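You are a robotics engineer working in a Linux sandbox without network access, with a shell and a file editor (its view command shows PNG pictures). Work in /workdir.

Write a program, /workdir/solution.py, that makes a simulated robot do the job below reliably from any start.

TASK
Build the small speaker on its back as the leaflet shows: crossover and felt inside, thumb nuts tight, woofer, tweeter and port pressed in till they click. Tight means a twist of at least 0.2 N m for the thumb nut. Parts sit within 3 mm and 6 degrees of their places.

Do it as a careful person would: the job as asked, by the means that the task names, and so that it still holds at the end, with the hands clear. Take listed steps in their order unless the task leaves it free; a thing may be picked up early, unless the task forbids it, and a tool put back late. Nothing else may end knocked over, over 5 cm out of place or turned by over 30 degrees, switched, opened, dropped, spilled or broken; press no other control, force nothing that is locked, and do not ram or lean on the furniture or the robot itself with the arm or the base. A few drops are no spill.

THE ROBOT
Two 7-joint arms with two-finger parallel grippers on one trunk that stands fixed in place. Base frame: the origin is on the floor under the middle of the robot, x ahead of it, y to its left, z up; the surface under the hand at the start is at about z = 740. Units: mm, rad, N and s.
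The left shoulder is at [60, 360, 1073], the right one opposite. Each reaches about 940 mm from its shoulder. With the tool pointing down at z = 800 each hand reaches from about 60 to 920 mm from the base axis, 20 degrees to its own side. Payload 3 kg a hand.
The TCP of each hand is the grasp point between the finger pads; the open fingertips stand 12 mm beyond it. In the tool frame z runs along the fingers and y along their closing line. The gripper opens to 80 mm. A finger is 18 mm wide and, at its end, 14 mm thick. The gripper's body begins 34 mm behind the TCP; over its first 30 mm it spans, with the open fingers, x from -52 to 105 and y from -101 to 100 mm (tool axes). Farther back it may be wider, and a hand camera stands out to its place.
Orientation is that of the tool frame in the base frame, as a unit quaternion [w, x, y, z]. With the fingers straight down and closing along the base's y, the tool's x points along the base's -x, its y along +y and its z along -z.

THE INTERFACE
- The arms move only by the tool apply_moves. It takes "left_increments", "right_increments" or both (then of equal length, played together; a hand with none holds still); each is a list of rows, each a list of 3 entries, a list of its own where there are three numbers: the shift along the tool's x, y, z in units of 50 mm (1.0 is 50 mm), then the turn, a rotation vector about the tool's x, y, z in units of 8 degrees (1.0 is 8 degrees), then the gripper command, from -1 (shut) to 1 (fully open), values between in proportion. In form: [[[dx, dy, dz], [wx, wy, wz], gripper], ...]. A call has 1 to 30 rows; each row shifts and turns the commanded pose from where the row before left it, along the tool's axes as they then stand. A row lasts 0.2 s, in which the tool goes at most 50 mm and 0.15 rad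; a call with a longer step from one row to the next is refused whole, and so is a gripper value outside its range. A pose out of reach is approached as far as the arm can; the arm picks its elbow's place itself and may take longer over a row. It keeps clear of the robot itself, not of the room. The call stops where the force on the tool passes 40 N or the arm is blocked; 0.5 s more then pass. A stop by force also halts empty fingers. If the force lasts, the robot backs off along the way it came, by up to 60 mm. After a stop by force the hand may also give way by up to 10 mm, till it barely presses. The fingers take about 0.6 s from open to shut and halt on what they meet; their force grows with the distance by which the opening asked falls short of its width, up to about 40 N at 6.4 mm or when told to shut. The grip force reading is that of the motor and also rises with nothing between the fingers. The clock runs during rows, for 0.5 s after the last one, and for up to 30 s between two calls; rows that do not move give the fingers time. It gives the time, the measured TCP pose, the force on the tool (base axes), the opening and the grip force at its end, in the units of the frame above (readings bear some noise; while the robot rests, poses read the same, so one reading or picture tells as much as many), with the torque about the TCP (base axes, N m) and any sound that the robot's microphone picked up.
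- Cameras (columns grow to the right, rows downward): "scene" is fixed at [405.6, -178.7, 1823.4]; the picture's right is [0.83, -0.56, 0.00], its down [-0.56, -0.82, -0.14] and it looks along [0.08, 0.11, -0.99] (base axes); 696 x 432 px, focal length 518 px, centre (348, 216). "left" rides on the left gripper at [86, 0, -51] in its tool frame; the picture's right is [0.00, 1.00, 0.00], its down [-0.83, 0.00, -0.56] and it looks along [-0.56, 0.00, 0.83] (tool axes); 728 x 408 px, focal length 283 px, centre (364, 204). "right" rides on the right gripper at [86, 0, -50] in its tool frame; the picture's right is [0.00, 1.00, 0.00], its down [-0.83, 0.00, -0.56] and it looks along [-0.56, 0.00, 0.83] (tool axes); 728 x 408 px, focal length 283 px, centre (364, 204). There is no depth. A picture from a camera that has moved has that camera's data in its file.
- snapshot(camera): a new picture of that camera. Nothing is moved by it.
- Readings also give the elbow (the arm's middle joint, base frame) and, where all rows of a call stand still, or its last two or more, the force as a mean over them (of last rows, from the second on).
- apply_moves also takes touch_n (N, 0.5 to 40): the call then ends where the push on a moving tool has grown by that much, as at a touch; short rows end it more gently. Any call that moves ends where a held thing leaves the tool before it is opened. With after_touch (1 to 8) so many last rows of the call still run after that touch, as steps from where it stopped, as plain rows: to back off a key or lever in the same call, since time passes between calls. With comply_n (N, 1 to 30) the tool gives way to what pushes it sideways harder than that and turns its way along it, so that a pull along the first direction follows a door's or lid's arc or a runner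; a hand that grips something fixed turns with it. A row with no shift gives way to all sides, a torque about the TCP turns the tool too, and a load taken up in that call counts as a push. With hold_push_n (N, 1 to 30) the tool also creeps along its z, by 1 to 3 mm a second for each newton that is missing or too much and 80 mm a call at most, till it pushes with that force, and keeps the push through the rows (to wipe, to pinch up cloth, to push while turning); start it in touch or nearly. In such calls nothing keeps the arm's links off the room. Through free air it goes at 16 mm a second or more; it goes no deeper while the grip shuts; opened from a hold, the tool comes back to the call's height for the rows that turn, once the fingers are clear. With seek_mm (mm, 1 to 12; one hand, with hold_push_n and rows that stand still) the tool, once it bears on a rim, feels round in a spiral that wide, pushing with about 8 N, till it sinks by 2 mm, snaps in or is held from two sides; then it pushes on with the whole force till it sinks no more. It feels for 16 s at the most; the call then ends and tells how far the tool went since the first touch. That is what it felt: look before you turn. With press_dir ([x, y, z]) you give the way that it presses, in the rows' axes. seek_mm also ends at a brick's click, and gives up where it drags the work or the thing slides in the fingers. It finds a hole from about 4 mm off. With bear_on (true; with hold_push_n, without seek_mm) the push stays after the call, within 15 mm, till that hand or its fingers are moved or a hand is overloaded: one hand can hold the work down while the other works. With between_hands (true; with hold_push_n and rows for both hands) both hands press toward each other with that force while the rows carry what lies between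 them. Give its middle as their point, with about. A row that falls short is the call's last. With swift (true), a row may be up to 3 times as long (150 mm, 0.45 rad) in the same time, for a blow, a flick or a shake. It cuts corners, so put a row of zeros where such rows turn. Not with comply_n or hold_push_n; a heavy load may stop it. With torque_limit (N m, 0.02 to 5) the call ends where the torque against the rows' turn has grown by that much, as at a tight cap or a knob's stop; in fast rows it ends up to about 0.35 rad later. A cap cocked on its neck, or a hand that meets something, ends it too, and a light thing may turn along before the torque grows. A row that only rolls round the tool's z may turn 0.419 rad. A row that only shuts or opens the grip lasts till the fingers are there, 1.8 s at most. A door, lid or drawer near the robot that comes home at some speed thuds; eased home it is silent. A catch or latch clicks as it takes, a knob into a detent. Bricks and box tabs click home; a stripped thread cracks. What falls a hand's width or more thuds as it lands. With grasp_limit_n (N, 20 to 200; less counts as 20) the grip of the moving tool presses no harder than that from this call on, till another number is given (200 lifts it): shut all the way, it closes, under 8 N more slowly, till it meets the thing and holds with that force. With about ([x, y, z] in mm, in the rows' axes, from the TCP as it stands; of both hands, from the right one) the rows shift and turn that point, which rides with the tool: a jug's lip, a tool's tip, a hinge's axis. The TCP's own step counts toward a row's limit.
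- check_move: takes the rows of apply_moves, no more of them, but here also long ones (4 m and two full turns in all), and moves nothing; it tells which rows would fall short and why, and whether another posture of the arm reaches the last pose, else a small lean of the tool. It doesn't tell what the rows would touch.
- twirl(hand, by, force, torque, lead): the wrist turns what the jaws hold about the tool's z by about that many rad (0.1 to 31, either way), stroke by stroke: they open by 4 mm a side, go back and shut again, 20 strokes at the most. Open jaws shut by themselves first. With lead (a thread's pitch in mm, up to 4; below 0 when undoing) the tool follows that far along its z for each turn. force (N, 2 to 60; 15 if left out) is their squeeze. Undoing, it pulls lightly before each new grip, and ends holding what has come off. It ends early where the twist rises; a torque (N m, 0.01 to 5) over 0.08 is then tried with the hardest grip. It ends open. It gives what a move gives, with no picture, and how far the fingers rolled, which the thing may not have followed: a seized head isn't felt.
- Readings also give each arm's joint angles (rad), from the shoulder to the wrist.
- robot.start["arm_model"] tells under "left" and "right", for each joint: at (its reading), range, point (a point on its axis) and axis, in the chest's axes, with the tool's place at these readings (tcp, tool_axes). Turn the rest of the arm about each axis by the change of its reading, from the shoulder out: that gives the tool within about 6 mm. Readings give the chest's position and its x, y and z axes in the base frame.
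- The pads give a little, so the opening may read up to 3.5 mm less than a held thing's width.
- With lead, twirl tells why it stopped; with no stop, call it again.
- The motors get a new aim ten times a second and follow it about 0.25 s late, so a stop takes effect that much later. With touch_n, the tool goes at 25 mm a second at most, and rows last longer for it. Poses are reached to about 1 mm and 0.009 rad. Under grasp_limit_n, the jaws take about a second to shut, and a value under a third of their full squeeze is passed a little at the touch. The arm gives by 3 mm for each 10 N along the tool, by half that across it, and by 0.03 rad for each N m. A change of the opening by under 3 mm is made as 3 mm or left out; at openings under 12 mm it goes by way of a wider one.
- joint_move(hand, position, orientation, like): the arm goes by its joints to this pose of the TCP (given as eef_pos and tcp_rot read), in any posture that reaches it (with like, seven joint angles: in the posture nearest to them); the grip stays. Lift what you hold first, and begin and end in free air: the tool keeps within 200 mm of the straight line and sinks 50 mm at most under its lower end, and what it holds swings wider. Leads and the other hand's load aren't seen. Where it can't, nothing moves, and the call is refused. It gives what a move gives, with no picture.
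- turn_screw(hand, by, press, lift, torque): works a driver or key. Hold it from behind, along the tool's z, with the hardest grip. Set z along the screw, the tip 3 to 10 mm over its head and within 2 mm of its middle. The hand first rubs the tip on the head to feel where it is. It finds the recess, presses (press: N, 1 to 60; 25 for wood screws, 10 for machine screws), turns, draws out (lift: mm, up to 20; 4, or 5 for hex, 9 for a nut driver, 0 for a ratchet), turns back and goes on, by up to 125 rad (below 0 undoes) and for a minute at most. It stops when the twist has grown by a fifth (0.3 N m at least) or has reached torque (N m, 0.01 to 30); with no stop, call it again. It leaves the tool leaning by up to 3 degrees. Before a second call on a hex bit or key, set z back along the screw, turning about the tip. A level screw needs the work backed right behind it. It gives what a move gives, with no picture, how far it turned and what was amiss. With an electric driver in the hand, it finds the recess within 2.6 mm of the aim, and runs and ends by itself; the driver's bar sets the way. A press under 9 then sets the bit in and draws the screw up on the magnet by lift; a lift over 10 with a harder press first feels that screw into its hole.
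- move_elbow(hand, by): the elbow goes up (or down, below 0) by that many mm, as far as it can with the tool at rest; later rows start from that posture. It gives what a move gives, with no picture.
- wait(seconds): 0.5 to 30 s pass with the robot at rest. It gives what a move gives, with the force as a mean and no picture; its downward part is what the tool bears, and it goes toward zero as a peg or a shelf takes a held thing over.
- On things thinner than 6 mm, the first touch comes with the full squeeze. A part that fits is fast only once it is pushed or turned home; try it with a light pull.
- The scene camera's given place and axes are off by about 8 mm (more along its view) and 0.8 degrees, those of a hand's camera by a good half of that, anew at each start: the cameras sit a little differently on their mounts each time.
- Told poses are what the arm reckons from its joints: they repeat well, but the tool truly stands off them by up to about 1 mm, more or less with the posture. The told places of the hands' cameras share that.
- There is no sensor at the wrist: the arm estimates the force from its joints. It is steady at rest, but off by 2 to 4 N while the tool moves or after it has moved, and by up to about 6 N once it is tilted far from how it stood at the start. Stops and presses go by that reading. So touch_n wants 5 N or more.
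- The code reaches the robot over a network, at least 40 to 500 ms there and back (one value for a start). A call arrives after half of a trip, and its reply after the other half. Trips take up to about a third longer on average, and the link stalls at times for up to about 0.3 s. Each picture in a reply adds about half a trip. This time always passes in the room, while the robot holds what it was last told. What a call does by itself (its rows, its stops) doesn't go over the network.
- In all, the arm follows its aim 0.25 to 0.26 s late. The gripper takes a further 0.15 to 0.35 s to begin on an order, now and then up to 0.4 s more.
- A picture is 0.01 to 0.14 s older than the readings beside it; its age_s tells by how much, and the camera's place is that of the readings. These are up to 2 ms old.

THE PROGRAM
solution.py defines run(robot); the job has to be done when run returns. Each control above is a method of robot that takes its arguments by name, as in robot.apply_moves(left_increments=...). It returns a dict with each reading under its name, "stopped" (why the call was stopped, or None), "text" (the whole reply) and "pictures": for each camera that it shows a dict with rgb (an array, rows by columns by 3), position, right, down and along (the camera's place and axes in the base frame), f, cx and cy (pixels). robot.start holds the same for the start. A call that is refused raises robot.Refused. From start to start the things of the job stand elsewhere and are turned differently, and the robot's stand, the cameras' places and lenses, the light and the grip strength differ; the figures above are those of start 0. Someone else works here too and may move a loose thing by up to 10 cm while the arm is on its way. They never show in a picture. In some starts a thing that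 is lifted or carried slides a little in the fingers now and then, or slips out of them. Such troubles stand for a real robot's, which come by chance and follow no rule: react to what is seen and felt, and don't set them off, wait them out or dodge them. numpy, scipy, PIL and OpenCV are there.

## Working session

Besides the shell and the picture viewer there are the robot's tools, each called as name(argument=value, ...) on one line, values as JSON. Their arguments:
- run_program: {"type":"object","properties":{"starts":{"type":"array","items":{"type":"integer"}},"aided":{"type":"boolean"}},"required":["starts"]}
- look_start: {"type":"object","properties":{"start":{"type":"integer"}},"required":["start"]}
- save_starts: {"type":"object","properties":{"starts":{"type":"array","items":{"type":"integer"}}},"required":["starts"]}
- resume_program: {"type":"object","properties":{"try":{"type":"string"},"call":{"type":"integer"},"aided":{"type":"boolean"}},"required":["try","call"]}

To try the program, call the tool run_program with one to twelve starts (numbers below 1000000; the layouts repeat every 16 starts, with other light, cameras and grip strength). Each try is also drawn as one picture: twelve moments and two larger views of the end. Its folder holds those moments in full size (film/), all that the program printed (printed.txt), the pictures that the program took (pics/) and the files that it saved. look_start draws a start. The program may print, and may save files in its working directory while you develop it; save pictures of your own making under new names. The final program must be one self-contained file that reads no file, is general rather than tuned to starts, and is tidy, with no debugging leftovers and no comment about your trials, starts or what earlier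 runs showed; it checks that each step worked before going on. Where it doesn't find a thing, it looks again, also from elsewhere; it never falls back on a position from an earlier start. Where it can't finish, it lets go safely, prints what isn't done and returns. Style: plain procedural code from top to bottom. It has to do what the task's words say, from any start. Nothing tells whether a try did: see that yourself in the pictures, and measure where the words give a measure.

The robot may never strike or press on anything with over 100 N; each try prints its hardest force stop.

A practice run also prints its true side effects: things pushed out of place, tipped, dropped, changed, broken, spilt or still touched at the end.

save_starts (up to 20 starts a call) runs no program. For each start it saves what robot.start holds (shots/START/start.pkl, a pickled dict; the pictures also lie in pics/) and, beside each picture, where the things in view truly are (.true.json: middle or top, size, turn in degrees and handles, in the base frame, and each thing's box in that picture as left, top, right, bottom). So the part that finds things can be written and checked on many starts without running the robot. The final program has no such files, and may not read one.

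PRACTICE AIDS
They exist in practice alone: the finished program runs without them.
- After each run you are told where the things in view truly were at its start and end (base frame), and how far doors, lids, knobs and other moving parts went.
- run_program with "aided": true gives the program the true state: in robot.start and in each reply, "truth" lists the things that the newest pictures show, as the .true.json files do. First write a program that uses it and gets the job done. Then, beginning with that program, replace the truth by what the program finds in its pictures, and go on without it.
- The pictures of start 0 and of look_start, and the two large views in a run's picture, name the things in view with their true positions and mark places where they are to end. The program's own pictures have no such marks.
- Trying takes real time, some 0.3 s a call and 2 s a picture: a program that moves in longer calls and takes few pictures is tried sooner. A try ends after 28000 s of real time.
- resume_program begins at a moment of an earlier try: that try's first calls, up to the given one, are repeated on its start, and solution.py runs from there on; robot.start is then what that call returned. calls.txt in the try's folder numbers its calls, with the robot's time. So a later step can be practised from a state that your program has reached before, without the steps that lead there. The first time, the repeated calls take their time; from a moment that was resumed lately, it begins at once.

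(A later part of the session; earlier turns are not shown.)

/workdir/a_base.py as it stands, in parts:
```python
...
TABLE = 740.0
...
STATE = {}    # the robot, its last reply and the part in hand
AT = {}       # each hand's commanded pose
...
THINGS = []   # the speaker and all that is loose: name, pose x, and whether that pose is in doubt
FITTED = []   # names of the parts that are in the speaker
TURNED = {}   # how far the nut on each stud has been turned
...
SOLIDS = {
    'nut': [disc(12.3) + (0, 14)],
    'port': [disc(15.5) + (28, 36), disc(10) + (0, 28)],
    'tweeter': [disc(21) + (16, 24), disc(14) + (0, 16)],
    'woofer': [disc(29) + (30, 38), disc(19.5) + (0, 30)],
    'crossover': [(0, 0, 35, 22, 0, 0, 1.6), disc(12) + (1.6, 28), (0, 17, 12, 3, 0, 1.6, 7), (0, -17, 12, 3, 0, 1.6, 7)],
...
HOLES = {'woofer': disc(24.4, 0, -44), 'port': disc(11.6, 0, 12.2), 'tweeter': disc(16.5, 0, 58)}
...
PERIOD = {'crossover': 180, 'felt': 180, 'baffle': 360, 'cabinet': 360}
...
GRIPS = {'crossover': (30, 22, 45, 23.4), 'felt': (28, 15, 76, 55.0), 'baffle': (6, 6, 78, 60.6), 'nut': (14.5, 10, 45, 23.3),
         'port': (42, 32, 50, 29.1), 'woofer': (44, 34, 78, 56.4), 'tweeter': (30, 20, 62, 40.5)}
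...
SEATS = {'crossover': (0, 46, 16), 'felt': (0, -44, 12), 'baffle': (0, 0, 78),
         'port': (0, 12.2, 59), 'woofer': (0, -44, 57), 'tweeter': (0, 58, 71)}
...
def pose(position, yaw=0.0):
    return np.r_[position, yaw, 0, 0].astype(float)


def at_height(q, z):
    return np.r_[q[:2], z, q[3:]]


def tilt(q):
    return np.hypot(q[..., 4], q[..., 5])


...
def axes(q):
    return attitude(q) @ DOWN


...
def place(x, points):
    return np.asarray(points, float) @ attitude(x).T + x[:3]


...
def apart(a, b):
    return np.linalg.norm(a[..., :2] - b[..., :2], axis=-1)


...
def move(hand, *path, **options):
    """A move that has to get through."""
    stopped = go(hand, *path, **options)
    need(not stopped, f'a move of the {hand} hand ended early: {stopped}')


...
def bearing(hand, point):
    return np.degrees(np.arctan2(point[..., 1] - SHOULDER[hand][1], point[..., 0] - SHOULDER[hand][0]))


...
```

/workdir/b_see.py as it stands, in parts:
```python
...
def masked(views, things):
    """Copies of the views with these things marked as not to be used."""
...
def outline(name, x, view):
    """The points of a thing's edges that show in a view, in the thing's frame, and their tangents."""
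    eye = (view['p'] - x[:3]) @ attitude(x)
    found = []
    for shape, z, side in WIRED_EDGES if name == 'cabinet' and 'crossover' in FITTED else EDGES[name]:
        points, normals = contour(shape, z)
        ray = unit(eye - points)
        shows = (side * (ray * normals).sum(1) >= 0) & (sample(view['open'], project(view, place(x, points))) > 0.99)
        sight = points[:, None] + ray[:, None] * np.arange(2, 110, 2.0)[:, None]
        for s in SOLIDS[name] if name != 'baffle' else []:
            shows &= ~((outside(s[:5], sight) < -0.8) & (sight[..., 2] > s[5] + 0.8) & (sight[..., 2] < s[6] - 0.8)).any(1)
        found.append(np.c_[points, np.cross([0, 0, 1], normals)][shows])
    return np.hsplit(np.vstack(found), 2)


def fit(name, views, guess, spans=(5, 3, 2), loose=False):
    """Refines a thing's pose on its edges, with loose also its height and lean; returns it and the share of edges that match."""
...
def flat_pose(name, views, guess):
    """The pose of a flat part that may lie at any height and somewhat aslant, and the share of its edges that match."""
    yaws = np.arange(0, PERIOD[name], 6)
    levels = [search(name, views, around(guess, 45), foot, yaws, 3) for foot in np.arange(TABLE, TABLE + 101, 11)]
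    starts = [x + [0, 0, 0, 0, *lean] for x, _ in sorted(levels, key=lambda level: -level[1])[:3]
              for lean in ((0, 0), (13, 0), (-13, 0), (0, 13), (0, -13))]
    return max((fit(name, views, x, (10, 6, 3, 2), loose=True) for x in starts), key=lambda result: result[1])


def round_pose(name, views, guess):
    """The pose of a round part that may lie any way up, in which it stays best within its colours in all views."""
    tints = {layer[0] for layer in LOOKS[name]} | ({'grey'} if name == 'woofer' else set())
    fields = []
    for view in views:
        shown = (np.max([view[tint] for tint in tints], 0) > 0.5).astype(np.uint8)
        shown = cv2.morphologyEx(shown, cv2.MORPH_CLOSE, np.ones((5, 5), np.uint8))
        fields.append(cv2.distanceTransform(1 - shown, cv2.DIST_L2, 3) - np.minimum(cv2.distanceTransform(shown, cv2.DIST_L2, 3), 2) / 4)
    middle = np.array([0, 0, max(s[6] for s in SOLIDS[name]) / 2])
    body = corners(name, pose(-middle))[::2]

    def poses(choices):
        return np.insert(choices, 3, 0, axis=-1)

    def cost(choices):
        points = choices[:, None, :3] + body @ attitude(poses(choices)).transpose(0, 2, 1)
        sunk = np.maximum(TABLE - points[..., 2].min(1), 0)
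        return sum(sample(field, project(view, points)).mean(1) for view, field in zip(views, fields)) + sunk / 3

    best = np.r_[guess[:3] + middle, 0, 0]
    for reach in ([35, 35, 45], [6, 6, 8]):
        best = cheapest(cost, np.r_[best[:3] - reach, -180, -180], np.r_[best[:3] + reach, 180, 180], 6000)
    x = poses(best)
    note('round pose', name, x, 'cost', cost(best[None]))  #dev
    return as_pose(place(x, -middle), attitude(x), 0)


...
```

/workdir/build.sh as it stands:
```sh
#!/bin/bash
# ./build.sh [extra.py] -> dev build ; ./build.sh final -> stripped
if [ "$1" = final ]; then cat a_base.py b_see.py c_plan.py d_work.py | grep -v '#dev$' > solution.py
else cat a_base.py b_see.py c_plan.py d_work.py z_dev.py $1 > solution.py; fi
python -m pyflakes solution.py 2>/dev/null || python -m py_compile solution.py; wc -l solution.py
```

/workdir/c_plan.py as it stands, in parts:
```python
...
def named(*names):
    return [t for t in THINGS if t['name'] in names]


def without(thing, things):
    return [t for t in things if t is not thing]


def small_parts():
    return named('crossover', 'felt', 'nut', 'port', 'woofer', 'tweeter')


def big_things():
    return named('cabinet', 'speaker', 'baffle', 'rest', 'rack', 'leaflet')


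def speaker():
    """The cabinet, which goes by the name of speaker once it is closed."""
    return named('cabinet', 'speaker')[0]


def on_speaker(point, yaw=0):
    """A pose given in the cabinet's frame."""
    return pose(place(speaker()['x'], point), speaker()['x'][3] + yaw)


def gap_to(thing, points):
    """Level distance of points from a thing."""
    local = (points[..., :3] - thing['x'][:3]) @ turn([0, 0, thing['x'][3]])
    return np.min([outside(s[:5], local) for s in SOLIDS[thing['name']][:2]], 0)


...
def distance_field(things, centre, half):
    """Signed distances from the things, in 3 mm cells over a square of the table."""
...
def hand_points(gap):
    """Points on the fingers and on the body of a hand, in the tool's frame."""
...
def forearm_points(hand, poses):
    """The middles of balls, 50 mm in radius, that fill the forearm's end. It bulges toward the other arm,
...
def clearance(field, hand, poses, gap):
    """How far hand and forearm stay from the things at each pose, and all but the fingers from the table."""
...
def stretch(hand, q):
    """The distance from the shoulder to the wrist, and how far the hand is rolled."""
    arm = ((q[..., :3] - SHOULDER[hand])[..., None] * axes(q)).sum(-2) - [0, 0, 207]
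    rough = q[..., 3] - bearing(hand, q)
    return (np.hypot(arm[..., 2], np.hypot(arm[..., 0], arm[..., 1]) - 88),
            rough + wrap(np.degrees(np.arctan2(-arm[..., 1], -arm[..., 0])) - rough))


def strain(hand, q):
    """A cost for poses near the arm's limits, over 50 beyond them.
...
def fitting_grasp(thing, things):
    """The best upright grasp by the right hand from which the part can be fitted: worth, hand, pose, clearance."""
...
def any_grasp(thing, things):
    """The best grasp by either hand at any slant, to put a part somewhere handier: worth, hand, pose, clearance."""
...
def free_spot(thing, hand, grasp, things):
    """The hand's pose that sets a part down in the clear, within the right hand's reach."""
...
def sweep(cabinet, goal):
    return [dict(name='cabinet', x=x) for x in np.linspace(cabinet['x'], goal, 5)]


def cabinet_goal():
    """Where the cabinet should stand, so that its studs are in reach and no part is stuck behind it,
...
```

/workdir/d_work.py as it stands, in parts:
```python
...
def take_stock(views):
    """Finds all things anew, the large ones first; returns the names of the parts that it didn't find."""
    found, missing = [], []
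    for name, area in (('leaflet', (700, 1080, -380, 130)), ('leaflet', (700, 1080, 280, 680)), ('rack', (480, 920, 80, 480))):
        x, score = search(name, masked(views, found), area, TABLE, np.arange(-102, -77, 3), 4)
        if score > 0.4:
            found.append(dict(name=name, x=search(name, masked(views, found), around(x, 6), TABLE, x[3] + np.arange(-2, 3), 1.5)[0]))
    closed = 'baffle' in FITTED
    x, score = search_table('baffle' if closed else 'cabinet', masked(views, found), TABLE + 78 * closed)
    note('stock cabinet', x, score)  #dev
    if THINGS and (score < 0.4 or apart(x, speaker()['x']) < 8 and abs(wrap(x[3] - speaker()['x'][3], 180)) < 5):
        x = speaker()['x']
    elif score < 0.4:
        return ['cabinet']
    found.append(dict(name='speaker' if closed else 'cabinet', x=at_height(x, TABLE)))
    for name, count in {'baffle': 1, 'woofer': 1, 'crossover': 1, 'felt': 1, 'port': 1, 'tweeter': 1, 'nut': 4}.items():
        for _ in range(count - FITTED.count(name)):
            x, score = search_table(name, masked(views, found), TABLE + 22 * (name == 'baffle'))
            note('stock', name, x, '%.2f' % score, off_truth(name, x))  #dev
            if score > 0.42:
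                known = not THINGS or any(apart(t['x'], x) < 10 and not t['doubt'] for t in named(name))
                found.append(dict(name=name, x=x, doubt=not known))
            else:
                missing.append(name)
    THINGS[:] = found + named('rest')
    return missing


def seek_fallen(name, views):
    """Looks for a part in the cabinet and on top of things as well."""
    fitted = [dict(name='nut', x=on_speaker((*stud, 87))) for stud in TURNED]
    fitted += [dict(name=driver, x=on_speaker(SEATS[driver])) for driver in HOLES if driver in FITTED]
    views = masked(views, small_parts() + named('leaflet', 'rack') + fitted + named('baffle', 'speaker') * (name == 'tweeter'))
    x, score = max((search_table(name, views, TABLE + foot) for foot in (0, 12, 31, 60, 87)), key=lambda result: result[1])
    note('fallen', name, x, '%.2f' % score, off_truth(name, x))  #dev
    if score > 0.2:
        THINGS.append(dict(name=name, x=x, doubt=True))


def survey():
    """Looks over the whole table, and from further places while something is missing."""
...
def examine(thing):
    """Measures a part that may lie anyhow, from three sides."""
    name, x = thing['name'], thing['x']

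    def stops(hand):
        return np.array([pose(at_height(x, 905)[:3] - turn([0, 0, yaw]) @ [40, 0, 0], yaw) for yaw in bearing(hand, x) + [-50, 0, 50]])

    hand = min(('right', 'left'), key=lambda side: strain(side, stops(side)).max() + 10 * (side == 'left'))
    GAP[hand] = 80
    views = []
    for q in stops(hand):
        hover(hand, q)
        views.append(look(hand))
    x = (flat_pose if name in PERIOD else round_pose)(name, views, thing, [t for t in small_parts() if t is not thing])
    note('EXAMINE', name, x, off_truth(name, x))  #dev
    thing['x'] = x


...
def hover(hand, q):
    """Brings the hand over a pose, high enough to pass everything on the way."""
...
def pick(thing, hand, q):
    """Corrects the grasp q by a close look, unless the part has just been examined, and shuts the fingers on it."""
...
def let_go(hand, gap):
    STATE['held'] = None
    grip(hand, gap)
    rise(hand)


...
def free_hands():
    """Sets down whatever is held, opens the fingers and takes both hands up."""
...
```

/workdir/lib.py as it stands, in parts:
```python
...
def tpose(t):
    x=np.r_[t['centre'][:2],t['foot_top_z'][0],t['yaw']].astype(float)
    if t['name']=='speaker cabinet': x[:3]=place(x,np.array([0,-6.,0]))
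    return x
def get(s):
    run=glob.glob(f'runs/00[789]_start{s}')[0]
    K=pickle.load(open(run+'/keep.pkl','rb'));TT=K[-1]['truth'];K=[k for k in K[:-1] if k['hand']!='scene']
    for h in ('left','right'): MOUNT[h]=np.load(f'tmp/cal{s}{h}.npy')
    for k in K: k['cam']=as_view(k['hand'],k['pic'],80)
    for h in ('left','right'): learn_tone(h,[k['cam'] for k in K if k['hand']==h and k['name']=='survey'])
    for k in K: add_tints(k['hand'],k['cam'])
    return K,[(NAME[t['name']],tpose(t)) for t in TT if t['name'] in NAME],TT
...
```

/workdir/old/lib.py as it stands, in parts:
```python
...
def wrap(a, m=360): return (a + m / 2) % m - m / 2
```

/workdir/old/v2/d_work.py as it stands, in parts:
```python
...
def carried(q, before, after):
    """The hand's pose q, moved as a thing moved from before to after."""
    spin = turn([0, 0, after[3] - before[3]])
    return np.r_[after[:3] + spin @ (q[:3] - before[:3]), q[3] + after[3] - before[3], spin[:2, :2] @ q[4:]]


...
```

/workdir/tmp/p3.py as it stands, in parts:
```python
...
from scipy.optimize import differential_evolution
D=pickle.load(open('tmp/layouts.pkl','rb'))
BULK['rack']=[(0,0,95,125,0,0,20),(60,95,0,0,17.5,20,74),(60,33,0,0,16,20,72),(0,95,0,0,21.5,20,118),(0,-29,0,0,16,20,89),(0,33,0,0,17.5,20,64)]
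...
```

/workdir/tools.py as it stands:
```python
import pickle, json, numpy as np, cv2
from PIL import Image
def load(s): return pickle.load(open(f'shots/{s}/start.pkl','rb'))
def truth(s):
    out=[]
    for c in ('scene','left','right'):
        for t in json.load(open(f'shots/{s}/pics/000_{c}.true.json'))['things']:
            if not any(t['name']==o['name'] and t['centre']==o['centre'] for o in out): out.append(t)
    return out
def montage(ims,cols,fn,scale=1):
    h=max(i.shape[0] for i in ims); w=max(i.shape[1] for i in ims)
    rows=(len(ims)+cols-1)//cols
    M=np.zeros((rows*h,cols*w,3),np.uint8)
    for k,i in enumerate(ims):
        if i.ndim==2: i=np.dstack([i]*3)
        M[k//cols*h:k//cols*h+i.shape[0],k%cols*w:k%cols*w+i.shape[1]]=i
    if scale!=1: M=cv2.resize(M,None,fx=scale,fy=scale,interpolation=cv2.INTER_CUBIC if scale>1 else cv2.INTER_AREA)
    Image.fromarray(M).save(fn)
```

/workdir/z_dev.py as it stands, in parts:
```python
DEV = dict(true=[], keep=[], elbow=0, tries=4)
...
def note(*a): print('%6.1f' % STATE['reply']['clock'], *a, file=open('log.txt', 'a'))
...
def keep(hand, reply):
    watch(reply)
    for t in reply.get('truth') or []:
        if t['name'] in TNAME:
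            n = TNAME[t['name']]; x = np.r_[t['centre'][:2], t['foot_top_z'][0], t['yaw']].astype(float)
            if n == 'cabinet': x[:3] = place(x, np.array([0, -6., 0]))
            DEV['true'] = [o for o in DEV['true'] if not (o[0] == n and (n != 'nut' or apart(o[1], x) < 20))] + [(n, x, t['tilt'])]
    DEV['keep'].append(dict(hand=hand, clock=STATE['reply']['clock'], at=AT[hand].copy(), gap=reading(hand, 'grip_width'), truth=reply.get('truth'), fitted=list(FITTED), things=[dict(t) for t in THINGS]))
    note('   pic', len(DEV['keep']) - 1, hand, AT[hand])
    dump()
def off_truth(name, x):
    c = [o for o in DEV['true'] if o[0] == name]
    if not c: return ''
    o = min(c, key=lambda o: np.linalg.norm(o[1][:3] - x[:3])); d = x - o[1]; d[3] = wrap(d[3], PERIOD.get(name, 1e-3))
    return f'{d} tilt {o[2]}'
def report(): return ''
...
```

```bash
cd /workdir && python - <<'EOF'
s=open('d_work.py').read()
s=s.replace("""    if THINGS and (score < 0.4 or apart(x, speaker()['x']) < 8 and abs(wrap(x[3] - speaker()['x'][3], 180)) < 5):
        x = speaker()['x']
    elif score < 0.4:
        return ['cabinet']
""","""    if THINGS:
        last = speaker()['x']
        x[3] = last[3] + wrap(x[3] - last[3], 180)
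        if score < 0.4 or apart(x, last) < 8 and abs(x[3] - last[3]) < 5:
            x = last
    elif score < 0.4:
        return ['cabinet']
""")
s=s.replace('''def seek_fallen(name, views):
    """Looks for a part in the cabinet and on top of things as well."""
    fitted = [dict(name='nut', x=on_speaker((*stud, 87))) for stud in TURNED]
    fitted += [dict(name=driver, x=on_speaker(SEATS[driver])) for driver in HOLES if driver in FITTED]
    views = masked(views, small_parts() + named('leaflet', 'rack') + fitted + named('baffle', 'speaker') * (name == 'tweeter'))
''','''def lookalikes():
    """The things that a fallen part could be mistaken for."""
    nuts = [dict(name='nut', x=on_speaker((*stud, 87))) for stud in TURNED]
    drivers = [dict(name=name, x=on_speaker(SEATS[name])) for name in HOLES if name in FITTED]
    return small_parts() + named('leaflet', 'rack') + nuts + drivers


def seek_fallen(name, views):
    """Looks for a part in the cabinet and on top of things as well."""
    views = masked(views, lookalikes() + named('baffle', 'speaker') * (name == 'tweeter'))
''')
s=s.replace('''    x = (flat_pose if name in PERIOD else round_pose)(name, views, thing, [t for t in small_parts() if t is not thing])
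''','''    beside = [t for t in named('cabinet', 'speaker', 'baffle') if gap_to(t, x) > 0]
    views = masked(views, without(thing, lookalikes() + beside))
    x = flat_pose(name, views, x) if name in PERIOD else round_pose(name, views, x)
    note('  raw', name, x)  #dev
    for foot in (TABLE, TABLE + 22) if name == 'baffle' else (TABLE,):
        if tilt(x) < (4 if name in PERIOD else 20) and abs(x[2] - foot) < 6:
            x = fit(name, views, pose([*x[:2], foot], x[3]))[0]
''')
open('d_work.py','w').write(s)

s=open('b_see.py').read()
s=s.replace('''somewhat aslant, and the share of its edges that match."""''','''somewhat aslant."""''')
s=s.replace("key=lambda result: result[1])\n\n\ndef round_pose","key=lambda result: result[1])[0]\n\n\ndef round_pose")
s=s.replace("""        shown = (np.max([view[tint] for tint in tints], 0) > 0.5).astype(np.uint8)""","""        shown = (np.max([view[tint] for tint in tints], 0) * view['open'] > 0.5).astype(np.uint8)""")
s=s.replace("""        fields.append(cv2.distanceTransform(1 - shown, cv2.DIST_L2, 3) - np.minimum(cv2.distanceTransform(shown, cv2.DIST_L2, 3), 2) / 4)
""","""        field = cv2.distanceTransform(1 - shown, cv2.DIST_L2, 3) - np.minimum(cv2.distanceTransform(shown, cv2.DIST_L2, 3), 2) / 4
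        fields.append(np.where(view['open'], field, np.minimum(field, 1)))
""")
s=s.replace("""    best = np.r_[guess[:3] + middle, 0, 0]
""","""    best, lean = np.r_[guess[:3] + middle, 0, 0], 95 if name == 'nut' else 180
""").replace("np.r_[best[:3] - reach, -180, -180], np.r_[best[:3] + reach, 180, 180]","np.r_[best[:3] - reach, -lean, -lean], np.r_[best[:3] + reach, lean, lean]")
open('b_see.py','w').write(s)

s=open('z_dev.py').read()
s=s.replace("x = np.r_[t['centre'][:2], t['foot_top_z'][0], t['yaw']].astype(float)","x = pose([*t['centre'][:2], t['foot_top_z'][0]], t['yaw'])")
s=s.replace("d = x - o[1]; d[3] = wrap(d[3], PERIOD.get(name, 1e-3))\n    return f'{d} tilt {o[2]}'",
"h = max(s[6] for s in SOLIDS[name]) / 2; d = (x - o[1])[:4]; d[3] = wrap(d[3], PERIOD.get(name, 1e-3))\n    if name != 'cabinet': d[:3] = place(x, (0, 0, h)) - o[3]\n    return f'{d} tilt {o[2]}'")
s=s.replace("[(n, x, t['tilt'])]","[(n, x, t['tilt'], np.array(t['centre'], float))]")
s=s.replace("tries=4","tries=5")
open('z_dev.py','w').write(s)
s=open('lib.py').read()
s=s.replace("x=np.r_[t['centre'][:2],t['foot_top_z'][0],t['yaw']].astype(float)","x=pose([*t['centre'][:2],t['foot_top_z'][0]],t['yaw'])")
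open('lib.py','w').write(s)
EOF
cat > tmp/p4.py <<'EOF'
import sys,time; sys.path.insert(0,'.')
from lib import *
D=pickle.load(open('tmp/layouts.pkl','rb'))
def show(g):
    w,h,q,m=g; a=np.radians(q[3]); l=q[4]*np.cos(a)+q[5]*np.sin(a); c=-q[4]*np.sin(a)+q[5]*np.cos(a)
    return f'{h[0]} m{m:.0f} w{w:.0f} y{q[3]:.0f} l{l:.0f} c{c:.0f} s{stretch(h,q)[0]:.0f}'
def reloc(t,extra=[]):
    g=any_grasp(t,THINGS)
    if g[3]<6:
        g2=any_grasp(t,big_things())
        for o in without(t,small_parts()):
            if g2[3]>g[3]+2 and clearance(distance_field([o],t['x'],240),g2[1],g2[2][None],GRIPS[t['name']][2])[0]<6: out.append('BLK'); put(o,any_grasp(o,THINGS),extra)
        g=any_grasp(t,THINGS)
    put(t,g,extra)
def put(t,g,extra):
    q=free_spot(t,g[1],g[2],without(t,THINGS)+extra); x=carried(t['x'],g[2],q)
    out.append(f"{t['name'][:3]}({t['x'][0]:.0f},{t['x'][1]:.0f}) {show(g)}->({x[0]:.0f},{x[1]:.0f}) s{stretch(g[1],q)[0]:.0f} y{q[3]:.0f}"); t['x']=pose([*x[:2],TABLE],x[3])
for L in range(int(sys.argv[1]),int(sys.argv[2])):
    t0=time.time(); out=[]
    THINGS[:]=[dict(name=n,x=pose(x[:3],x[3]),doubt=False) for n,x in D[L]]
    goal,inway=cabinet_goal(); cab=speaker()
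    out.append(f"drag {(goal-cab['x'])[:2]} {time.time()-t0:.0f}s")
    for t in inway: reloc(t,sweep(cab,goal))
    cab['x']=goal; out.append('||')
    for name in ('crossover','felt','baffle','nut','nut','nut','nut','port','woofer','tweeter'):
        if name=='baffle': b=named('baffle')[0]; b['name']='rest'; b['x'][2]=740; cab['name']='speaker'; continue
        t=max(named(name),key=lambda t:fitting_grasp(t,THINGS)[0])
        for k in range(3):
            if fitting_grasp(t,THINGS)[0]>4: break
            reloc(t)
        else: out.append('FAIL')
        THINGS[:]=without(t,THINGS)
    print(L,' | '.join(out),round(time.time()-t0,1),flush=True)
EOF
./build.sh; (python tmp/p4.py 0 8 > tmp/o1.txt 2>&1 & python tmp/p4.py 8 16 > tmp/o2.txt 2>&1; wait); cat tmp/o1.txt tmp/o2.txt
```

```text
1456 solution.py
0 drag [0. 0.] 6s | || | cro(608,63) l m13 w11 y-48 l-0 c0 s545->(595,95) s519 y-33 | fel(777,33) l m13 w9 y-20 l3 c-2 s698->(595,95) s510 y-20 | woo(779,-109) r m12 w9 y-42 l-11 c0 s698->(700,-385) s598 y-12 | twe(688,144) l m14 w10 y52 l-0 c-0 s585->(655,95) s573 y-23 18.8
1 drag [0. 0.] 5s | || | fel(848,-83) r m13 w5 y15 l21 c3 s699->(625,-25) s526 y30 | nut(577,-182) r m13 w8 y1 l21 c0 s420->(565,-55) s458 y31 | nut(830,-485) r m20 w9 y-67 l10 c0 s684->(610,-400) s446 y-7 | nut(881,53) l m13 w-4 y-223 l-29 c-12 s713->(625,-25) s565 y-178 | twe(744,56) l m13 w11 y43 l-0 c-0 s668->(715,-10) s672 y-17 18.1
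2 drag [0. 0.] 4s | || | fel(764,30) l m16 w11 y12 l-0 c-0 s698->(445,50) s420 y-33 | nut(663,9) l m13 w8 y-96 l22 c0 s596->(430,-70) s435 y-51 | twe(725,124) l m15 w11 y-40 l0 c-0 s626->(655,95) s572 y-25 11.3
3 drag [-100.    0.] 3s | fel(568,-18) r m18 w11 y2 l-0 c-0 s535->(490,-25) s468 y32 | por(556,-121) r m34 w11 y24 l-0 c0 s471->(460,-145) s377 y24 | || | cro(867,5) l m12 w3 y-198 l-43 c0 s705->(520,-280) s648 y-183 | twe(773,104) l m13 w10 y50 l0 c0 s677->(580,65) s520 y-25 11.4
4 drag [0. 0.] 3s | || | cro(795,-139) r m10 w9 y25 l-2 c4 s696->(535,80) s575 y40 | fel(718,125) l m16 w10 y-72 l-6 c0 s633->(535,80) s496 y-42 | nut(787,12) l m12 w9 y-2 l9 c-2 s698->(535,80) s449 y-17 10.1
5 drag [0. 0.] 4s | || | nut(780,-2) l m13 w4 y-139 l-8 c10 s686->(505,50) s486 y-49 | twe(810,97) l m20 w11 y-18 l5 c-0 s698->(655,95) s557 y-18 10.2
6 drag [-100.    0.] 4s | nut(619,-4) l m34 w11 y-33 l0 c-0 s590->(535,65) s484 y-33 | || | fel(834,54) l m18 w8 y-10 l16 c-0 s697->(655,65) s532 y-25 | nut(774,138) l m14 w10 y46 l-0 c-0 s669->(565,65) s510 y-14 | twe(700,151) l m13 w11 y26 l0 c0 s594->(655,95) s572 y-19 13.1
7 drag [0. 0.] 5s | || | fel(918,185) l m-4 w-21 y-195 l-34 c-11 s687->(415,-10) s558 y-105 9.9
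8 drag [0. 0.] 7s | || | fel(783,0) l m12 w9 y-65 l10 c1 s698->(445,-160) s535 y-65 | nut(587,-258) r m10 w8 y22 l10 c-0 s432->(580,-340) s416 y7 | nut(544,-174) r m13 w9 y22 l19 c0 s396->(670,35) s594 y37 | por(772,95) l m12 w11 y-49 l-3 c0 s687->(700,20) s654 y-34 18.8
9 drag [0. 0.] 6s | || | fel(562,50) l m34 w10 y-114 l-1 c0 s513->(550,65) s498 y-39 | nut(779,-119) r m6 w-2 y-43 l-27 c11 s699->(655,95) s658 y-43 | woo(769,56) l m13 w11 y-6 l0 c0 s689->(655,80) s576 y-21 | twe(823,164) l m19 w11 y-13 l3 c0 s698->(655,95) s563 y-13 19.4
10 drag [0. 0.] 4s | || | fel(698,158) l m12 w9 y-78 l-16 c-0 s621->(580,95) s563 y-33 | nut(532,-206) r m13 w7 y89 l24 c-0 s409->(565,95) s539 y44 | twe(761,78) l m31 w11 y-22 l0 c-0 s675->(655,95) s572 y-22 12.5
11 drag [0. 0.] 3s | || | fel(770,89) l m20 w11 y-5 l-0 c0 s681->(445,125) s379 y-20 | nut(693,137) l m17 w10 y54 l-0 c0 s594->(490,65) s448 y-36 9.6
12 drag [0. 0.] 9s | || | fel(568,28) l m34 w11 y-84 l0 c0 s528->(505,50) s465 y-39 | por(772,22) l m13 w10 y13 l3 c-0 s697->(505,50) s452 y-32 | twe(913,115) l m-7 w-24 y-207 l-42 c-0 s713->(670,50) s522 y-192 19.9
13 drag [-50.   0.] 6s | nut(472,-75) r m14 w11 y28 l-0 c-0 s428->(520,-385) s390 y-2 | || | fel(763,45) l m20 w11 y-11 l-1 c-0 s692->(655,95) s575 y-26 | nut(807,-71) r m7 w5 y-32 l18 c-0 s691->(655,95) s630 y-2 | twe(871,176) l m10 w7 y-11 l19 c3 s693->(655,95) s517 y-26 14.0
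14 drag [0. 0.] 2s | || | cro(655,-67) l m13 w11 y-59 l-0 c-0 s652->(445,50) s419 y-44 5.1
15 drag [-25.   0.] 2s | || | fel(825,-5) r m9 w-0 y23 l19 c-7 s708->(475,125) s507 y53 | por(781,99) l m12 w11 y-51 l-3 c0 s694->(670,50) s614 y-36 6.6
```

```bash
cd /workdir && grep -E "relocate|picked|TROUBLE|MOVED|EXTRA" runs/026_start39/log.txt | head -20 | cut -c1-220; echo; grep -E "relocate|picked|TROUBLE|EXTRA" runs/026_start44/log.txt | tail -5 | cut -c1-220; cat > tmp/t2.py <<'EOF'
import sys,time; sys.path.insert(0,'.')
from lib import *
D=pickle.load(open('tmp/layouts.pkl','rb'))
def parts(t,hand,q):
    out={}
    for o in without(t,THINGS):
        if apart(o['x'],t['x'])>600: continue
        distances,origin=distance_field([o],t['x'],330)
        def distance(points):
            cells = np.clip((points - origin) / 3 + 0.5, 0, np.subtract(distances.shape, 1)).astype(int)
            return distances[cells[..., 0], cells[..., 1], cells[..., 2]].min(1)[0]
        poses=q[None]
        f,b=(poses[:, None, :3] + points @ axes(poses).transpose(0, 2, 1) for points in hand_points(GRIPS[t['name']][2]))
        v=np.array([distance(f),distance(b),distance(forearm_points(hand,poses))-55])
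        if v.min()<15: print('   ',o['name'],o['x'][:2],v)
    print('    table',forearm_points(hand,q[None])[...,2].min()-TABLE-55, b[...,2].min()-TABLE, 'strain',strain(hand,q))
for L,name in ((7,'felt'),(12,'tweeter'),(1,'nut'),(3,'crossover'),(13,'tweeter')):
    THINGS[:]=[dict(name=n,x=pose(x[:3],x[3]),doubt=False) for n,x in D[L]]
    t=max(named(name),key=lambda t:t['x'][0]+t['x'][1]); THINGS[:]=big_things()+[t]
    g=any_grasp(t,THINGS); print(L,name,t['x'],g); parts(t,g[1],g[2])
    print([(o['name'],o['x'][:4]) for o in named('leaflet','rack')])
EOF
python tmp/t2.py
```

```text
  64.0 picked crossover right [437.4 -50.3 770.   79.4   0.    0. ] err [-0.2 -0.5  0.1 -0.1  0.2 -0. ] width 23.5 [1.1, 0.7, 1.1]
  85.7 relocate felt [916. 184. 740.  72.] (np.float64(-10.294318031215946), 'left', array([ 888.7,  188.8,  764.7, -192.3,   53.5,   -1. ]), np.float64(1.8650000095367432))
 114.1    MOVED transformer module [703. 305. 775.] -> [706. 306. 776.] yaw -90.0 -90.0 tilt 6 hands [895.6 184.6 787.1] [ 440.8 -320.9 1040.2]
 114.1    EXTRA left ['the left forearm leant on something, up to 45 N', 'hardest press of base, trunk or arm so far: 43 N', 'stops so far: 1', 'stopped in row 6 (left hand): the arm was blocked (forearm on something out
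 114.1 TROUBLE felt the left hand met something on its way down 
 116.7    MOVED transformer module [706. 306. 776.] -> [703. 305. 775.] yaw -90.0 -90.0 tilt 0 hands [896.7 186.4 979.1] [ 440.9 -320.6 1040.4]
 116.7    EXTRA left ['the left forearm leant on something, up to 12 N', 'hardest press of base, trunk or arm so far: 43 N', 'stops so far: 1']
 117.7    EXTRA left ['hardest press of base, trunk or arm so far: 43 N', 'stops so far: 1']
 124.3    EXTRA left ['hardest press of base, trunk or arm so far: 43 N', 'stops so far: 1']
 125.2    EXTRA left ['hardest press of base, trunk or arm so far: 43 N', 'stops so far: 1']
 126.2    EXTRA left ['hardest press of base, trunk or arm so far: 43 N', 'stops so far: 1']
 128.6    EXTRA left ['hardest press of base, trunk or arm so far: 43 N', 'stops so far: 1']
 129.8    EXTRA left ['hardest press of base, trunk or arm so far: 43 N', 'stops so far: 1']
 133.0    EXTRA left ['hardest press of base, trunk or arm so far: 43 N', 'stops so far: 1']
 134.1    EXTRA left ['hardest press of base, trunk or arm so far: 43 N', 'stops so far: 1']
 135.3    EXTRA right ['hardest press of base, trunk or arm so far: 43 N', 'stops so far: 1']
 136.1    EXTRA right ['hardest press of base, trunk or arm so far: 43 N', 'stops so far: 1']
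 139.1    EXTRA right ['hardest press of base, trunk or arm so far: 43 N', 'stops so far: 1']
 140.1    EXTRA right ['hardest press of base, trunk or arm so far: 43 N', 'stops so far: 1']
 143.3    EXTRA right ['hardest press of base, trunk or arm so far: 43 N', 'stops so far: 1']

1180.2 relocate tweeter [908. 114. 740.   0.] (np.float64(-6.132122324842399), 'left', array([904.7, 117.9, 765.3, 115.6,  30.9, -36.7]), np.float64(4.730000019073486))
1207.1    EXTRA left ['the left wrist leant on something, up to 5 N']
1208.9 picked tweeter left [909.3 118.9 765.3 115.6  30.9 -36.7] err [ 0.1 -1.1  0.5 -0.1 -0.1  0.2] width 41.1 [-0.6, 3.8, -2.7]
1251.8 picked tweeter right [686.4  47.3 770.   35.    0.    0. ] err [-0.3  0.1 -0.3  0.2  0.1  0. ] width 40.8 [0.5, 1.9, -0.2]
1271.5    EXTRA right ['heard: snap']
7 felt [918. 185. 740.  72.   0.   0.] (np.float64(-20.956649360695792), 'left', array([ 893.15,  190.53,  766.47, -195.04,   35.45,    1.82]), np.float64(-4.230000019073486))
    leaflet [ 837.5 -100. ] [13.33 -1.37 34.  ]
    leaflet [838. 493.] [27.65 -4.23 34.  ]
    table 51.269898883234305 28.21583462842898 strain 1.7469448853869574
[('leaflet', array([ 837.5, -100. ,  740. ,  -90. ])), ('leaflet', array([838., 493., 740., -90.])), ('rack', array([670., 305., 740., -90.]))]
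12 tweeter [ 913.  115.  740. -144.    0.    0.] (np.float64(-24.071729942270622), 'left', array([ 909.06,  116.99,  764.93, -206.86,   37.37,  -18.9 ]), np.float64(-7.095000267028809))
    leaflet [ 830.56 -146.37] [ 1.87 -7.1  34.  ]
    leaflet [838. 443.] [53.44 -7.1  34.  ]
    rack [670. 255.] [89.   38.84  9.9 ]
    table 22.92882999306073 23.047856826287216 strain 5.688185539278119
[('leaflet', array([ 830.56, -146.37,  740.  ,  -88.  ])), ('leaflet', array([838., 443., 740., -90.])), ('rack', array([670., 255., 740., -90.]))]
1 nut [881.  53. 740.  37.   0.   0.] (np.float64(-3.6148840038337653), 'left', array([ 878.09,   54.15,  764.1 , -223.32,   29.4 ,  -11.61]), np.float64(13.325000762939453))
    rack [770. 205.] [24.41 13.33 34.  ]
    table 86.58461477718811 26.60284902855551 strain 5.71852688357475
[('leaflet', array([ 928.5, -180. ,  740. ,  -90. ])), ('leaflet', array([938., 393., 740., -90.])), ('rack', array([770., 205., 740., -90.]))]
3 crossover [ 867.    5.  740. -108.    0.    0.] (np.float64(2.9005666229529083), 'left', array([ 863.23,    7.59,  766.89, -214.2 ,   35.51,  -24.37]), np.float64(12.94580078125))
    cabinet [ 787.77 -143.65] [59.17 12.95 34.  ]
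    table 18.92678628803617 23.528435333813377 strain 3.9444081580115897
[('leaflet', array([ 927.51, -153.32,  740.  ,  -91.  ])), ('leaflet', array([938., 443., 740., -90.])), ('rack', array([770., 255., 740., -90.]))]
13 tweeter [871. 176. 740.  89.   0.   0.] (np.float64(7.224551159958253), 'left', array([869.24, 176.06, 764.93, -11.38,  19.71,  -0.65]), np.float64(10.08080005645752))
    leaflet [ 837.5 -100. ] [10.08 10.46 34.  ]
    leaflet [838. 493.] [47.71 10.08 34.  ]
    rack [670. 305.] [67.76 10.46 34.  ]
    table 128.22010466278175 31.199844151115485 strain 0.03841504014666174
[('leaflet', array([ 837.5, -100. ,  740. ,  -90. ])), ('leaflet', array([838., 493., 740., -90.])), ('rack', array([670., 305., 740., -90.]))]
```

```bash
cd /workdir && grep -E "relocate|picked|TROUBLE|MOVED|leant" runs/026_start39/log.txt | head -20 | cut -c1-200; grep -E "^ *(11[0-9]|1[6-9][0-9]|2[0-9][0-9])\.. left" runs/026_start39/trace.txt | sed -e 's/F \[.*elb/elb/' | cut -c1-200 | tail -22; grep -E "^120[0-9]\.. left" runs/026_start44/trace.txt | cut -c1-260; cat runs/026_start44/printed.txt | tail -5; ls runs/026_start39/film
```

```text
  64.0 picked crossover right [437.4 -50.3 770.   79.4   0.    0. ] err [-0.2 -0.5  0.1 -0.1  0.2 -0. ] width 23.5 [1.1, 0.7, 1.1]
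  85.7 relocate felt [916. 184. 740.  72.] (np.float64(-10.294318031215946), 'left', array([ 888.7,  188.8,  764.7, -192.3,   53.5,   -1. ]), np.float64(1.8650000095367432))
 114.1    MOVED transformer module [703. 305. 775.] -> [706. 306. 776.] yaw -90.0 -90.0 tilt 6 hands [895.6 184.6 787.1] [ 440.8 -320.9 1040.2]
 114.1    EXTRA left ['the left forearm leant on something, up to 45 N', 'hardest press of base, trunk or arm so far: 43 N', 'stops so far: 1', 'stopped in row 6 (left hand): the arm was blocked (fore
 114.1 TROUBLE felt the left hand met something on its way down 
 116.7    MOVED transformer module [706. 306. 776.] -> [703. 305. 775.] yaw -90.0 -90.0 tilt 0 hands [896.7 186.4 979.1] [ 440.9 -320.6 1040.4]
 116.7    EXTRA left ['the left forearm leant on something, up to 12 N', 'hardest press of base, trunk or arm so far: 43 N', 'stops so far: 1']
 146.2 relocate felt [916. 184. 740.  72.] (np.float64(-10.294318031215946), 'left', array([ 888.7,  188.8,  764.7, -192.3,   53.5,   -1. ]), np.float64(1.8650000095367432))
 180.5    EXTRA left ['the left forearm leant on something, up to 44 N', 'hardest press of base, trunk or arm so far: 43 N', 'stops so far: 2', 'stopped in row 6 (left hand): the arm was blocked (fore
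 180.5 TROUBLE felt the left hand met something on its way down 
 183.2    EXTRA left ['the left forearm leant on something, up to 13 N', 'hardest press of base, trunk or arm so far: 43 N', 'stops so far: 2']
 213.0 relocate felt [916. 184. 740.  72.] (np.float64(-15.04463468343241), 'left', array([ 891.4,  189.6,  766.4, -195.3,   36. ,    1.5]), np.float64(-1.3650000095367432))
 245.7    MOVED leaflet [934. 491. 873.] -> [938. 498. 873.] yaw -90.0 -89.0 tilt 0 hands [892.2 189.9 766.2] [ 441.1 -318.9 1040.2]
 247.4 picked felt left [ 893.5  190.1  766.4 -195.3   36.     1.5] err [-1.2 -0.1 -0.  -0.1 -0.2  0.1] width 57.5 [-0.9, 0.4, 0.5]
 295.8 picked felt right [445.3 -71.4 768.   12.8   0.    0. ] err [ 0.3  0.5 -1.4  0.1  0.   0. ] width 55.1 [-0.4, 0.7, 0.6]
 300.5 TROUBLE felt the felt slid in the fingers 
 365.4 picked felt right [446.  -69.1 768.   27.5   0.    0. ] err [ 0.3  0.6 -0.5  0.1 -0.1  0.1] width 55.1 [-0.9, 1.3, 1.0]
 401.1 picked baffle right [ 606.9 -236.1  768.    91.1    0.     0. ] err [-0.   0.7 -1.5  0.2 -0.   0.2] width 60.5 [-0.1, 0.0, 0.9]
 432.7    MOVED thumb nut [ 678. -415.  747.] -> [ 728. -359.  747.] yaw -22.0 -22.0 tilt 0 hands [ 430.7  379.7 1049.8] [ 674.7 -415.   784.8]
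 432.7 TROUBLE thumb nut 1 on its stud the nut is not where it was 
 191.8 left 31 {} [ 401.2  131.1 1040.4 -360.1   -0.3    0. ] elb [-3.1, 333.1, 1392.0] [0.138, -0.414, 0.436, 2.543, 0.208, 0.993, 0.424] None ['hardest press of base, trunk or arm so far: 43 N', 'st
 192.8 left 0 joint [ 400.1  130.5 1040.7   -0.1    0.     0. ] elb [-15.9, 314.0, 1387.1] [-0.007, -0.454, 0.578, 2.546, 0.288, 1.004, 0.363] None ['hardest press of base, trunk or arm so far: 43 N',
 195.2 left 8 {} [ 720.2  130.4 1040.3   -0.1   -0.2    0. ] elb [287.9, 329.9, 1303.9] [-0.038, 0.55, 0.487, 1.436, -0.262, 1.223, 0.475] None ['hardest press of base, trunk or arm so far: 43 N', 'st
 196.2 left 0 joint [ 719.8  129.7 1039.9   -0.2    0.     0. ] elb [283.0, 319.9, 1308.0] [0.044, 0.525, 0.377, 1.447, -0.197, 1.206, 0.442] None ['hardest press of base, trunk or arm so far: 43 N', 
 199.3 left 11 {} [ 429.7  379.4 1049.7   -0.2    0.2   -0.2] elb [-26.8, 328.8, 1386.1] [-0.208, -0.536, 0.148, 2.651, 0.093, 1.021, -0.133] None ['hardest press of base, trunk or arm so far: 43 N', 
 200.4 left 0 joint [ 429.8  379.8 1049.9   -0.2    0.     0. ] elb [-27.9, 356.1, 1387.1] [-0.049, -0.529, -0.005, 2.649, -0.003, 1.021, -0.054] None ['hardest press of base, trunk or arm so far: 43 
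 233.5 left 30 {} [891.  189.5 955.4 164.9  35.8   1.7] elb [351.1, 319.0, 1215.0] [0.099, 0.867, 0.143, 1.269, -0.552, 0.445, -2.813] None ['hardest press of base, trunk or arm so far: 43 N', 'stops 
 234.4 left 0 joint [ 891.3  188.5  954.6 -195.3   35.8    1.5] elb [352.1, 323.9, 1214.0] [0.072, 0.874, 0.185, 1.264, -0.602, 0.454, -2.791] None ['hardest press of base, trunk or arm so far: 43 N',
 241.0 left 32 {'touch_n': 9} [ 891.   189.   805.3 -195.3   35.8    1.5] elb [379.0, 313.0, 1124.9] [0.126, 1.155, 0.087, 1.131, -0.674, 0.293, -2.681] None ['hardest press of base, trunk or arm so f
 242.0 left 32 {'touch_n': 9} [ 890.7  188.9  795.9 -195.3   35.9    1.4] elb [380.1, 311.8, 1118.1] [0.127, 1.178, 0.082, 1.115, -0.675, 0.286, -2.677] None ['hardest press of base, trunk or arm so f
 243.4 left 1 {} [ 892.4  190.   794.9 -195.3   35.8    1.5] elb [380.1, 313.0, 1115.0] [0.126, 1.187, 0.086, 1.101, -0.672, 0.293, -2.684] None ['hardest press of base, trunk or arm so far: 43 N', 's
 245.7 left 6 {'touch_n': 9} [ 892.2  189.9  766.2 -195.5   35.8    1.5] elb [381.9, 311.1, 1090.1] [0.133, 1.262, 0.075, 1.037, -0.675, 0.279, -2.677] stopped in row 6 (left hand): the force on the t
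 247.4 left 1 {} [ 892.3  190.   766.4 -195.3   35.8    1.5] elb [382.1, 310.9, 1091.1] [0.133, 1.262, 0.075, 1.037, -0.675, 0.279, -2.677] None ['hardest press of base, trunk or arm so far: 43 N', 's
 250.0 left 10 {} [ 892.4  190.6  953.4 -195.3   35.7    1.4] elb [354.1, 327.9, 1212.2] [0.051, 0.881, 0.215, 1.257, -0.63, 0.464, -2.784] None ['hardest press of base, trunk or arm so far: 43 N', 's
 254.7 left 15 {} [ 421.6  -78.4  953.8 -165.1   30.4   19. ] elb [148.9, 230.0, 1359.1] [0.89, 0.25, 0.154, 2.1, -0.824, 1.0, -1.311] None ['hardest press of base, trunk or arm so far: 43 N', 'stops 
 257.1 left 0 joint [ 420.5  -77.9  954.  -165.1   30.3   19.3] elb [249.1, 283.0, 1328.0] [0.009, 0.534, 1.152, 2.061, -1.178, 1.316, -1.136] None ['hardest press of base, trunk or arm so far: 43 N',
 263.7 left 38 {'touch_n': 6} [ 420.1  -78.1  804.8 -165.1   30.4   19.4] elb [305.1, 241.0, 1253.1] [0.215, 0.812, 0.887, 2.019, -1.433, 1.246, -0.927] None ['hardest press of base, trunk or arm so f
 265.9 left 38 {'touch_n': 6} [ 420.6  -78.5  765.9 -165.3   30.4   19.3] elb [316.9, 230.2, 1227.0] [0.253, 0.897, 0.836, 1.983, -1.501, 1.237, -0.883] None ['hardest press of base, trunk or arm so f
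 267.1 left 1 {} [ 420.6  -78.5  765.9 -165.1   30.4   19.4] elb [316.9, 230.2, 1227.0] [0.253, 0.897, 0.836, 1.983, -1.501, 1.237, -0.883] None ['hardest press of base, trunk or arm so far: 43 N', 's
 269.7 left 10 {} [ 419.9  -78.5  953.  -165.1   30.3   19.2] elb [247.1, 280.9, 1328.8] [0.021, 0.527, 1.138, 2.061, -1.171, 1.306, -1.138] None ['hardest press of base, trunk or arm so far: 43 N', '
 276.0 left 28 {} [ 429.1  379.  1049.4    0.2    0.1    0. ] elb [2.1, 594.9, 1291.9] [-2.096, 0.963, 2.178, 2.594, -0.768, 1.325, 0.592] None ['hardest press of base, trunk or arm so far: 43 N', 'st
 281.7 left 0 joint [ 429.8  380.3 1049.8   -0.1    0.     0.2] elb [-28.1, 352.9, 1388.0] [-0.068, -0.527, 0.014, 2.649, 0.003, 1.019, -0.059] None ['hardest press of base, trunk or arm so far: 43 N'
1201.9 left 36 {'touch_n': 9} [905.2 116.9 824.5 115.4  30.8 -36.3] F [-1.4, 0.6, -2.3] T [-0.02, -0.36, 0.29] w 61.6 0.1 elb [381.1, 298.9, 1086.1] [0.119, 1.285, 0.276, 0.883, 0.691, 0.431, 1.573] None []
1203.8 left 36 {'touch_n': 9} [905.4 116.8 796.2 115.5  30.7 -36.5] F [-1.2, 3.8, -2.1] T [-0.21, -0.15, 0.04] w 61.6 0.0 elb [380.0, 296.0, 1057.0] [0.129, 1.374, 0.279, 0.792, 0.684, 0.438, 1.564] None []
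1205.2 left 1 {} [909.8 117.9 795.1 115.4  30.7 -36.4] F [1.3, 3.1, -3.6] T [-0.43, -0.07, -0.1] w 61.6 0.1 elb [377.9, 293.2, 1045.0] [0.14, 1.41, 0.264, 0.721, 0.665, 0.469, 1.595] None []
1207.1 left 6 {'touch_n': 9} [909.3 117.7 765.9 115.5  30.8 -36.3] F [-0.7, 3.6, -2.7] T [-0.26, -0.38, -0.08] w 61.6 0.1 elb [366.0, 286.2, 985.0] [0.171, 1.597, 0.262, 0.457, 0.597, 0.538, 1.662] None ['the left wrist leant on something, up to 5 N']
1208.9 left 1 {} [909.4 117.8 765.8 115.5  30.8 -36.5] F [-0.6, 3.8, -2.7] T [-0.27, -0.38, -0.08] w 41.1 33.4 elb [366.0, 286.2, 985.0] [0.171, 1.597, 0.264, 0.459, 0.599, 0.538, 1.66] None []
felt: the felt is not where it was
felt: the felt is not where it was
felt: the felt is not where it was
The speaker is built.
00_0s.png
01_60s.png
02_92s.png
03_140s.png
04_213s.png
05_300s.png
06_374s.png
07_526s.png
08_726s.png
09_944s.png
10_1047s.png
11_1175s.png
```

```bash
cd /workdir && cat > e5.py <<'EOF'

def true_things(name):
    return [o for o in DEV['true'] if o[0] == name]

def topple():
    dice = np.random.default_rng(int(abs(AT['left'][0] * 10 + THINGS[4]['x'][0])))
    todo = named('port', 'woofer', 'tweeter') + named('nut')[:2]
    for thing in todo:
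        try:
            g = fitting_grasp(thing, THINGS)
            if g[0] < 4:
                g = any_grasp(thing, THINGS)
                if g[3] < 6: continue
            hand = g[1]
            pick(thing, hand, g[2])
            q = free_spot(thing, hand, STATE['held']['grasp'], without(thing, THINGS))
            hover(hand, q)
            b = np.radians(bearing(hand, q) + dice.uniform(-25, 25)); lean = dice.uniform(45, 62)
            q = np.r_[q[:2], 850, np.degrees(b), lean * np.cos(b), lean * np.sin(b)]
            move(hand, at_height(q, 930)); move(hand, at_height(q, 870))
            thing['x'] = pose([*q[:2], TABLE])
            let_go(hand, 80)
            move(hand, pose([*q[:2], 950], q[3]))
        except RuntimeError as e:
            note('TROUBLE sabotage', e); free_hands()
    free_hands()
    survey()
    for thing in small_parts():
        if thing['doubt']:
            examine(dict(thing) if 0 else thing)

def dev_steps(steps): return [('topple', topple), ('right', take_bearings)]
EOF
./build.sh e5.py
```

```text
1488 solution.py
```

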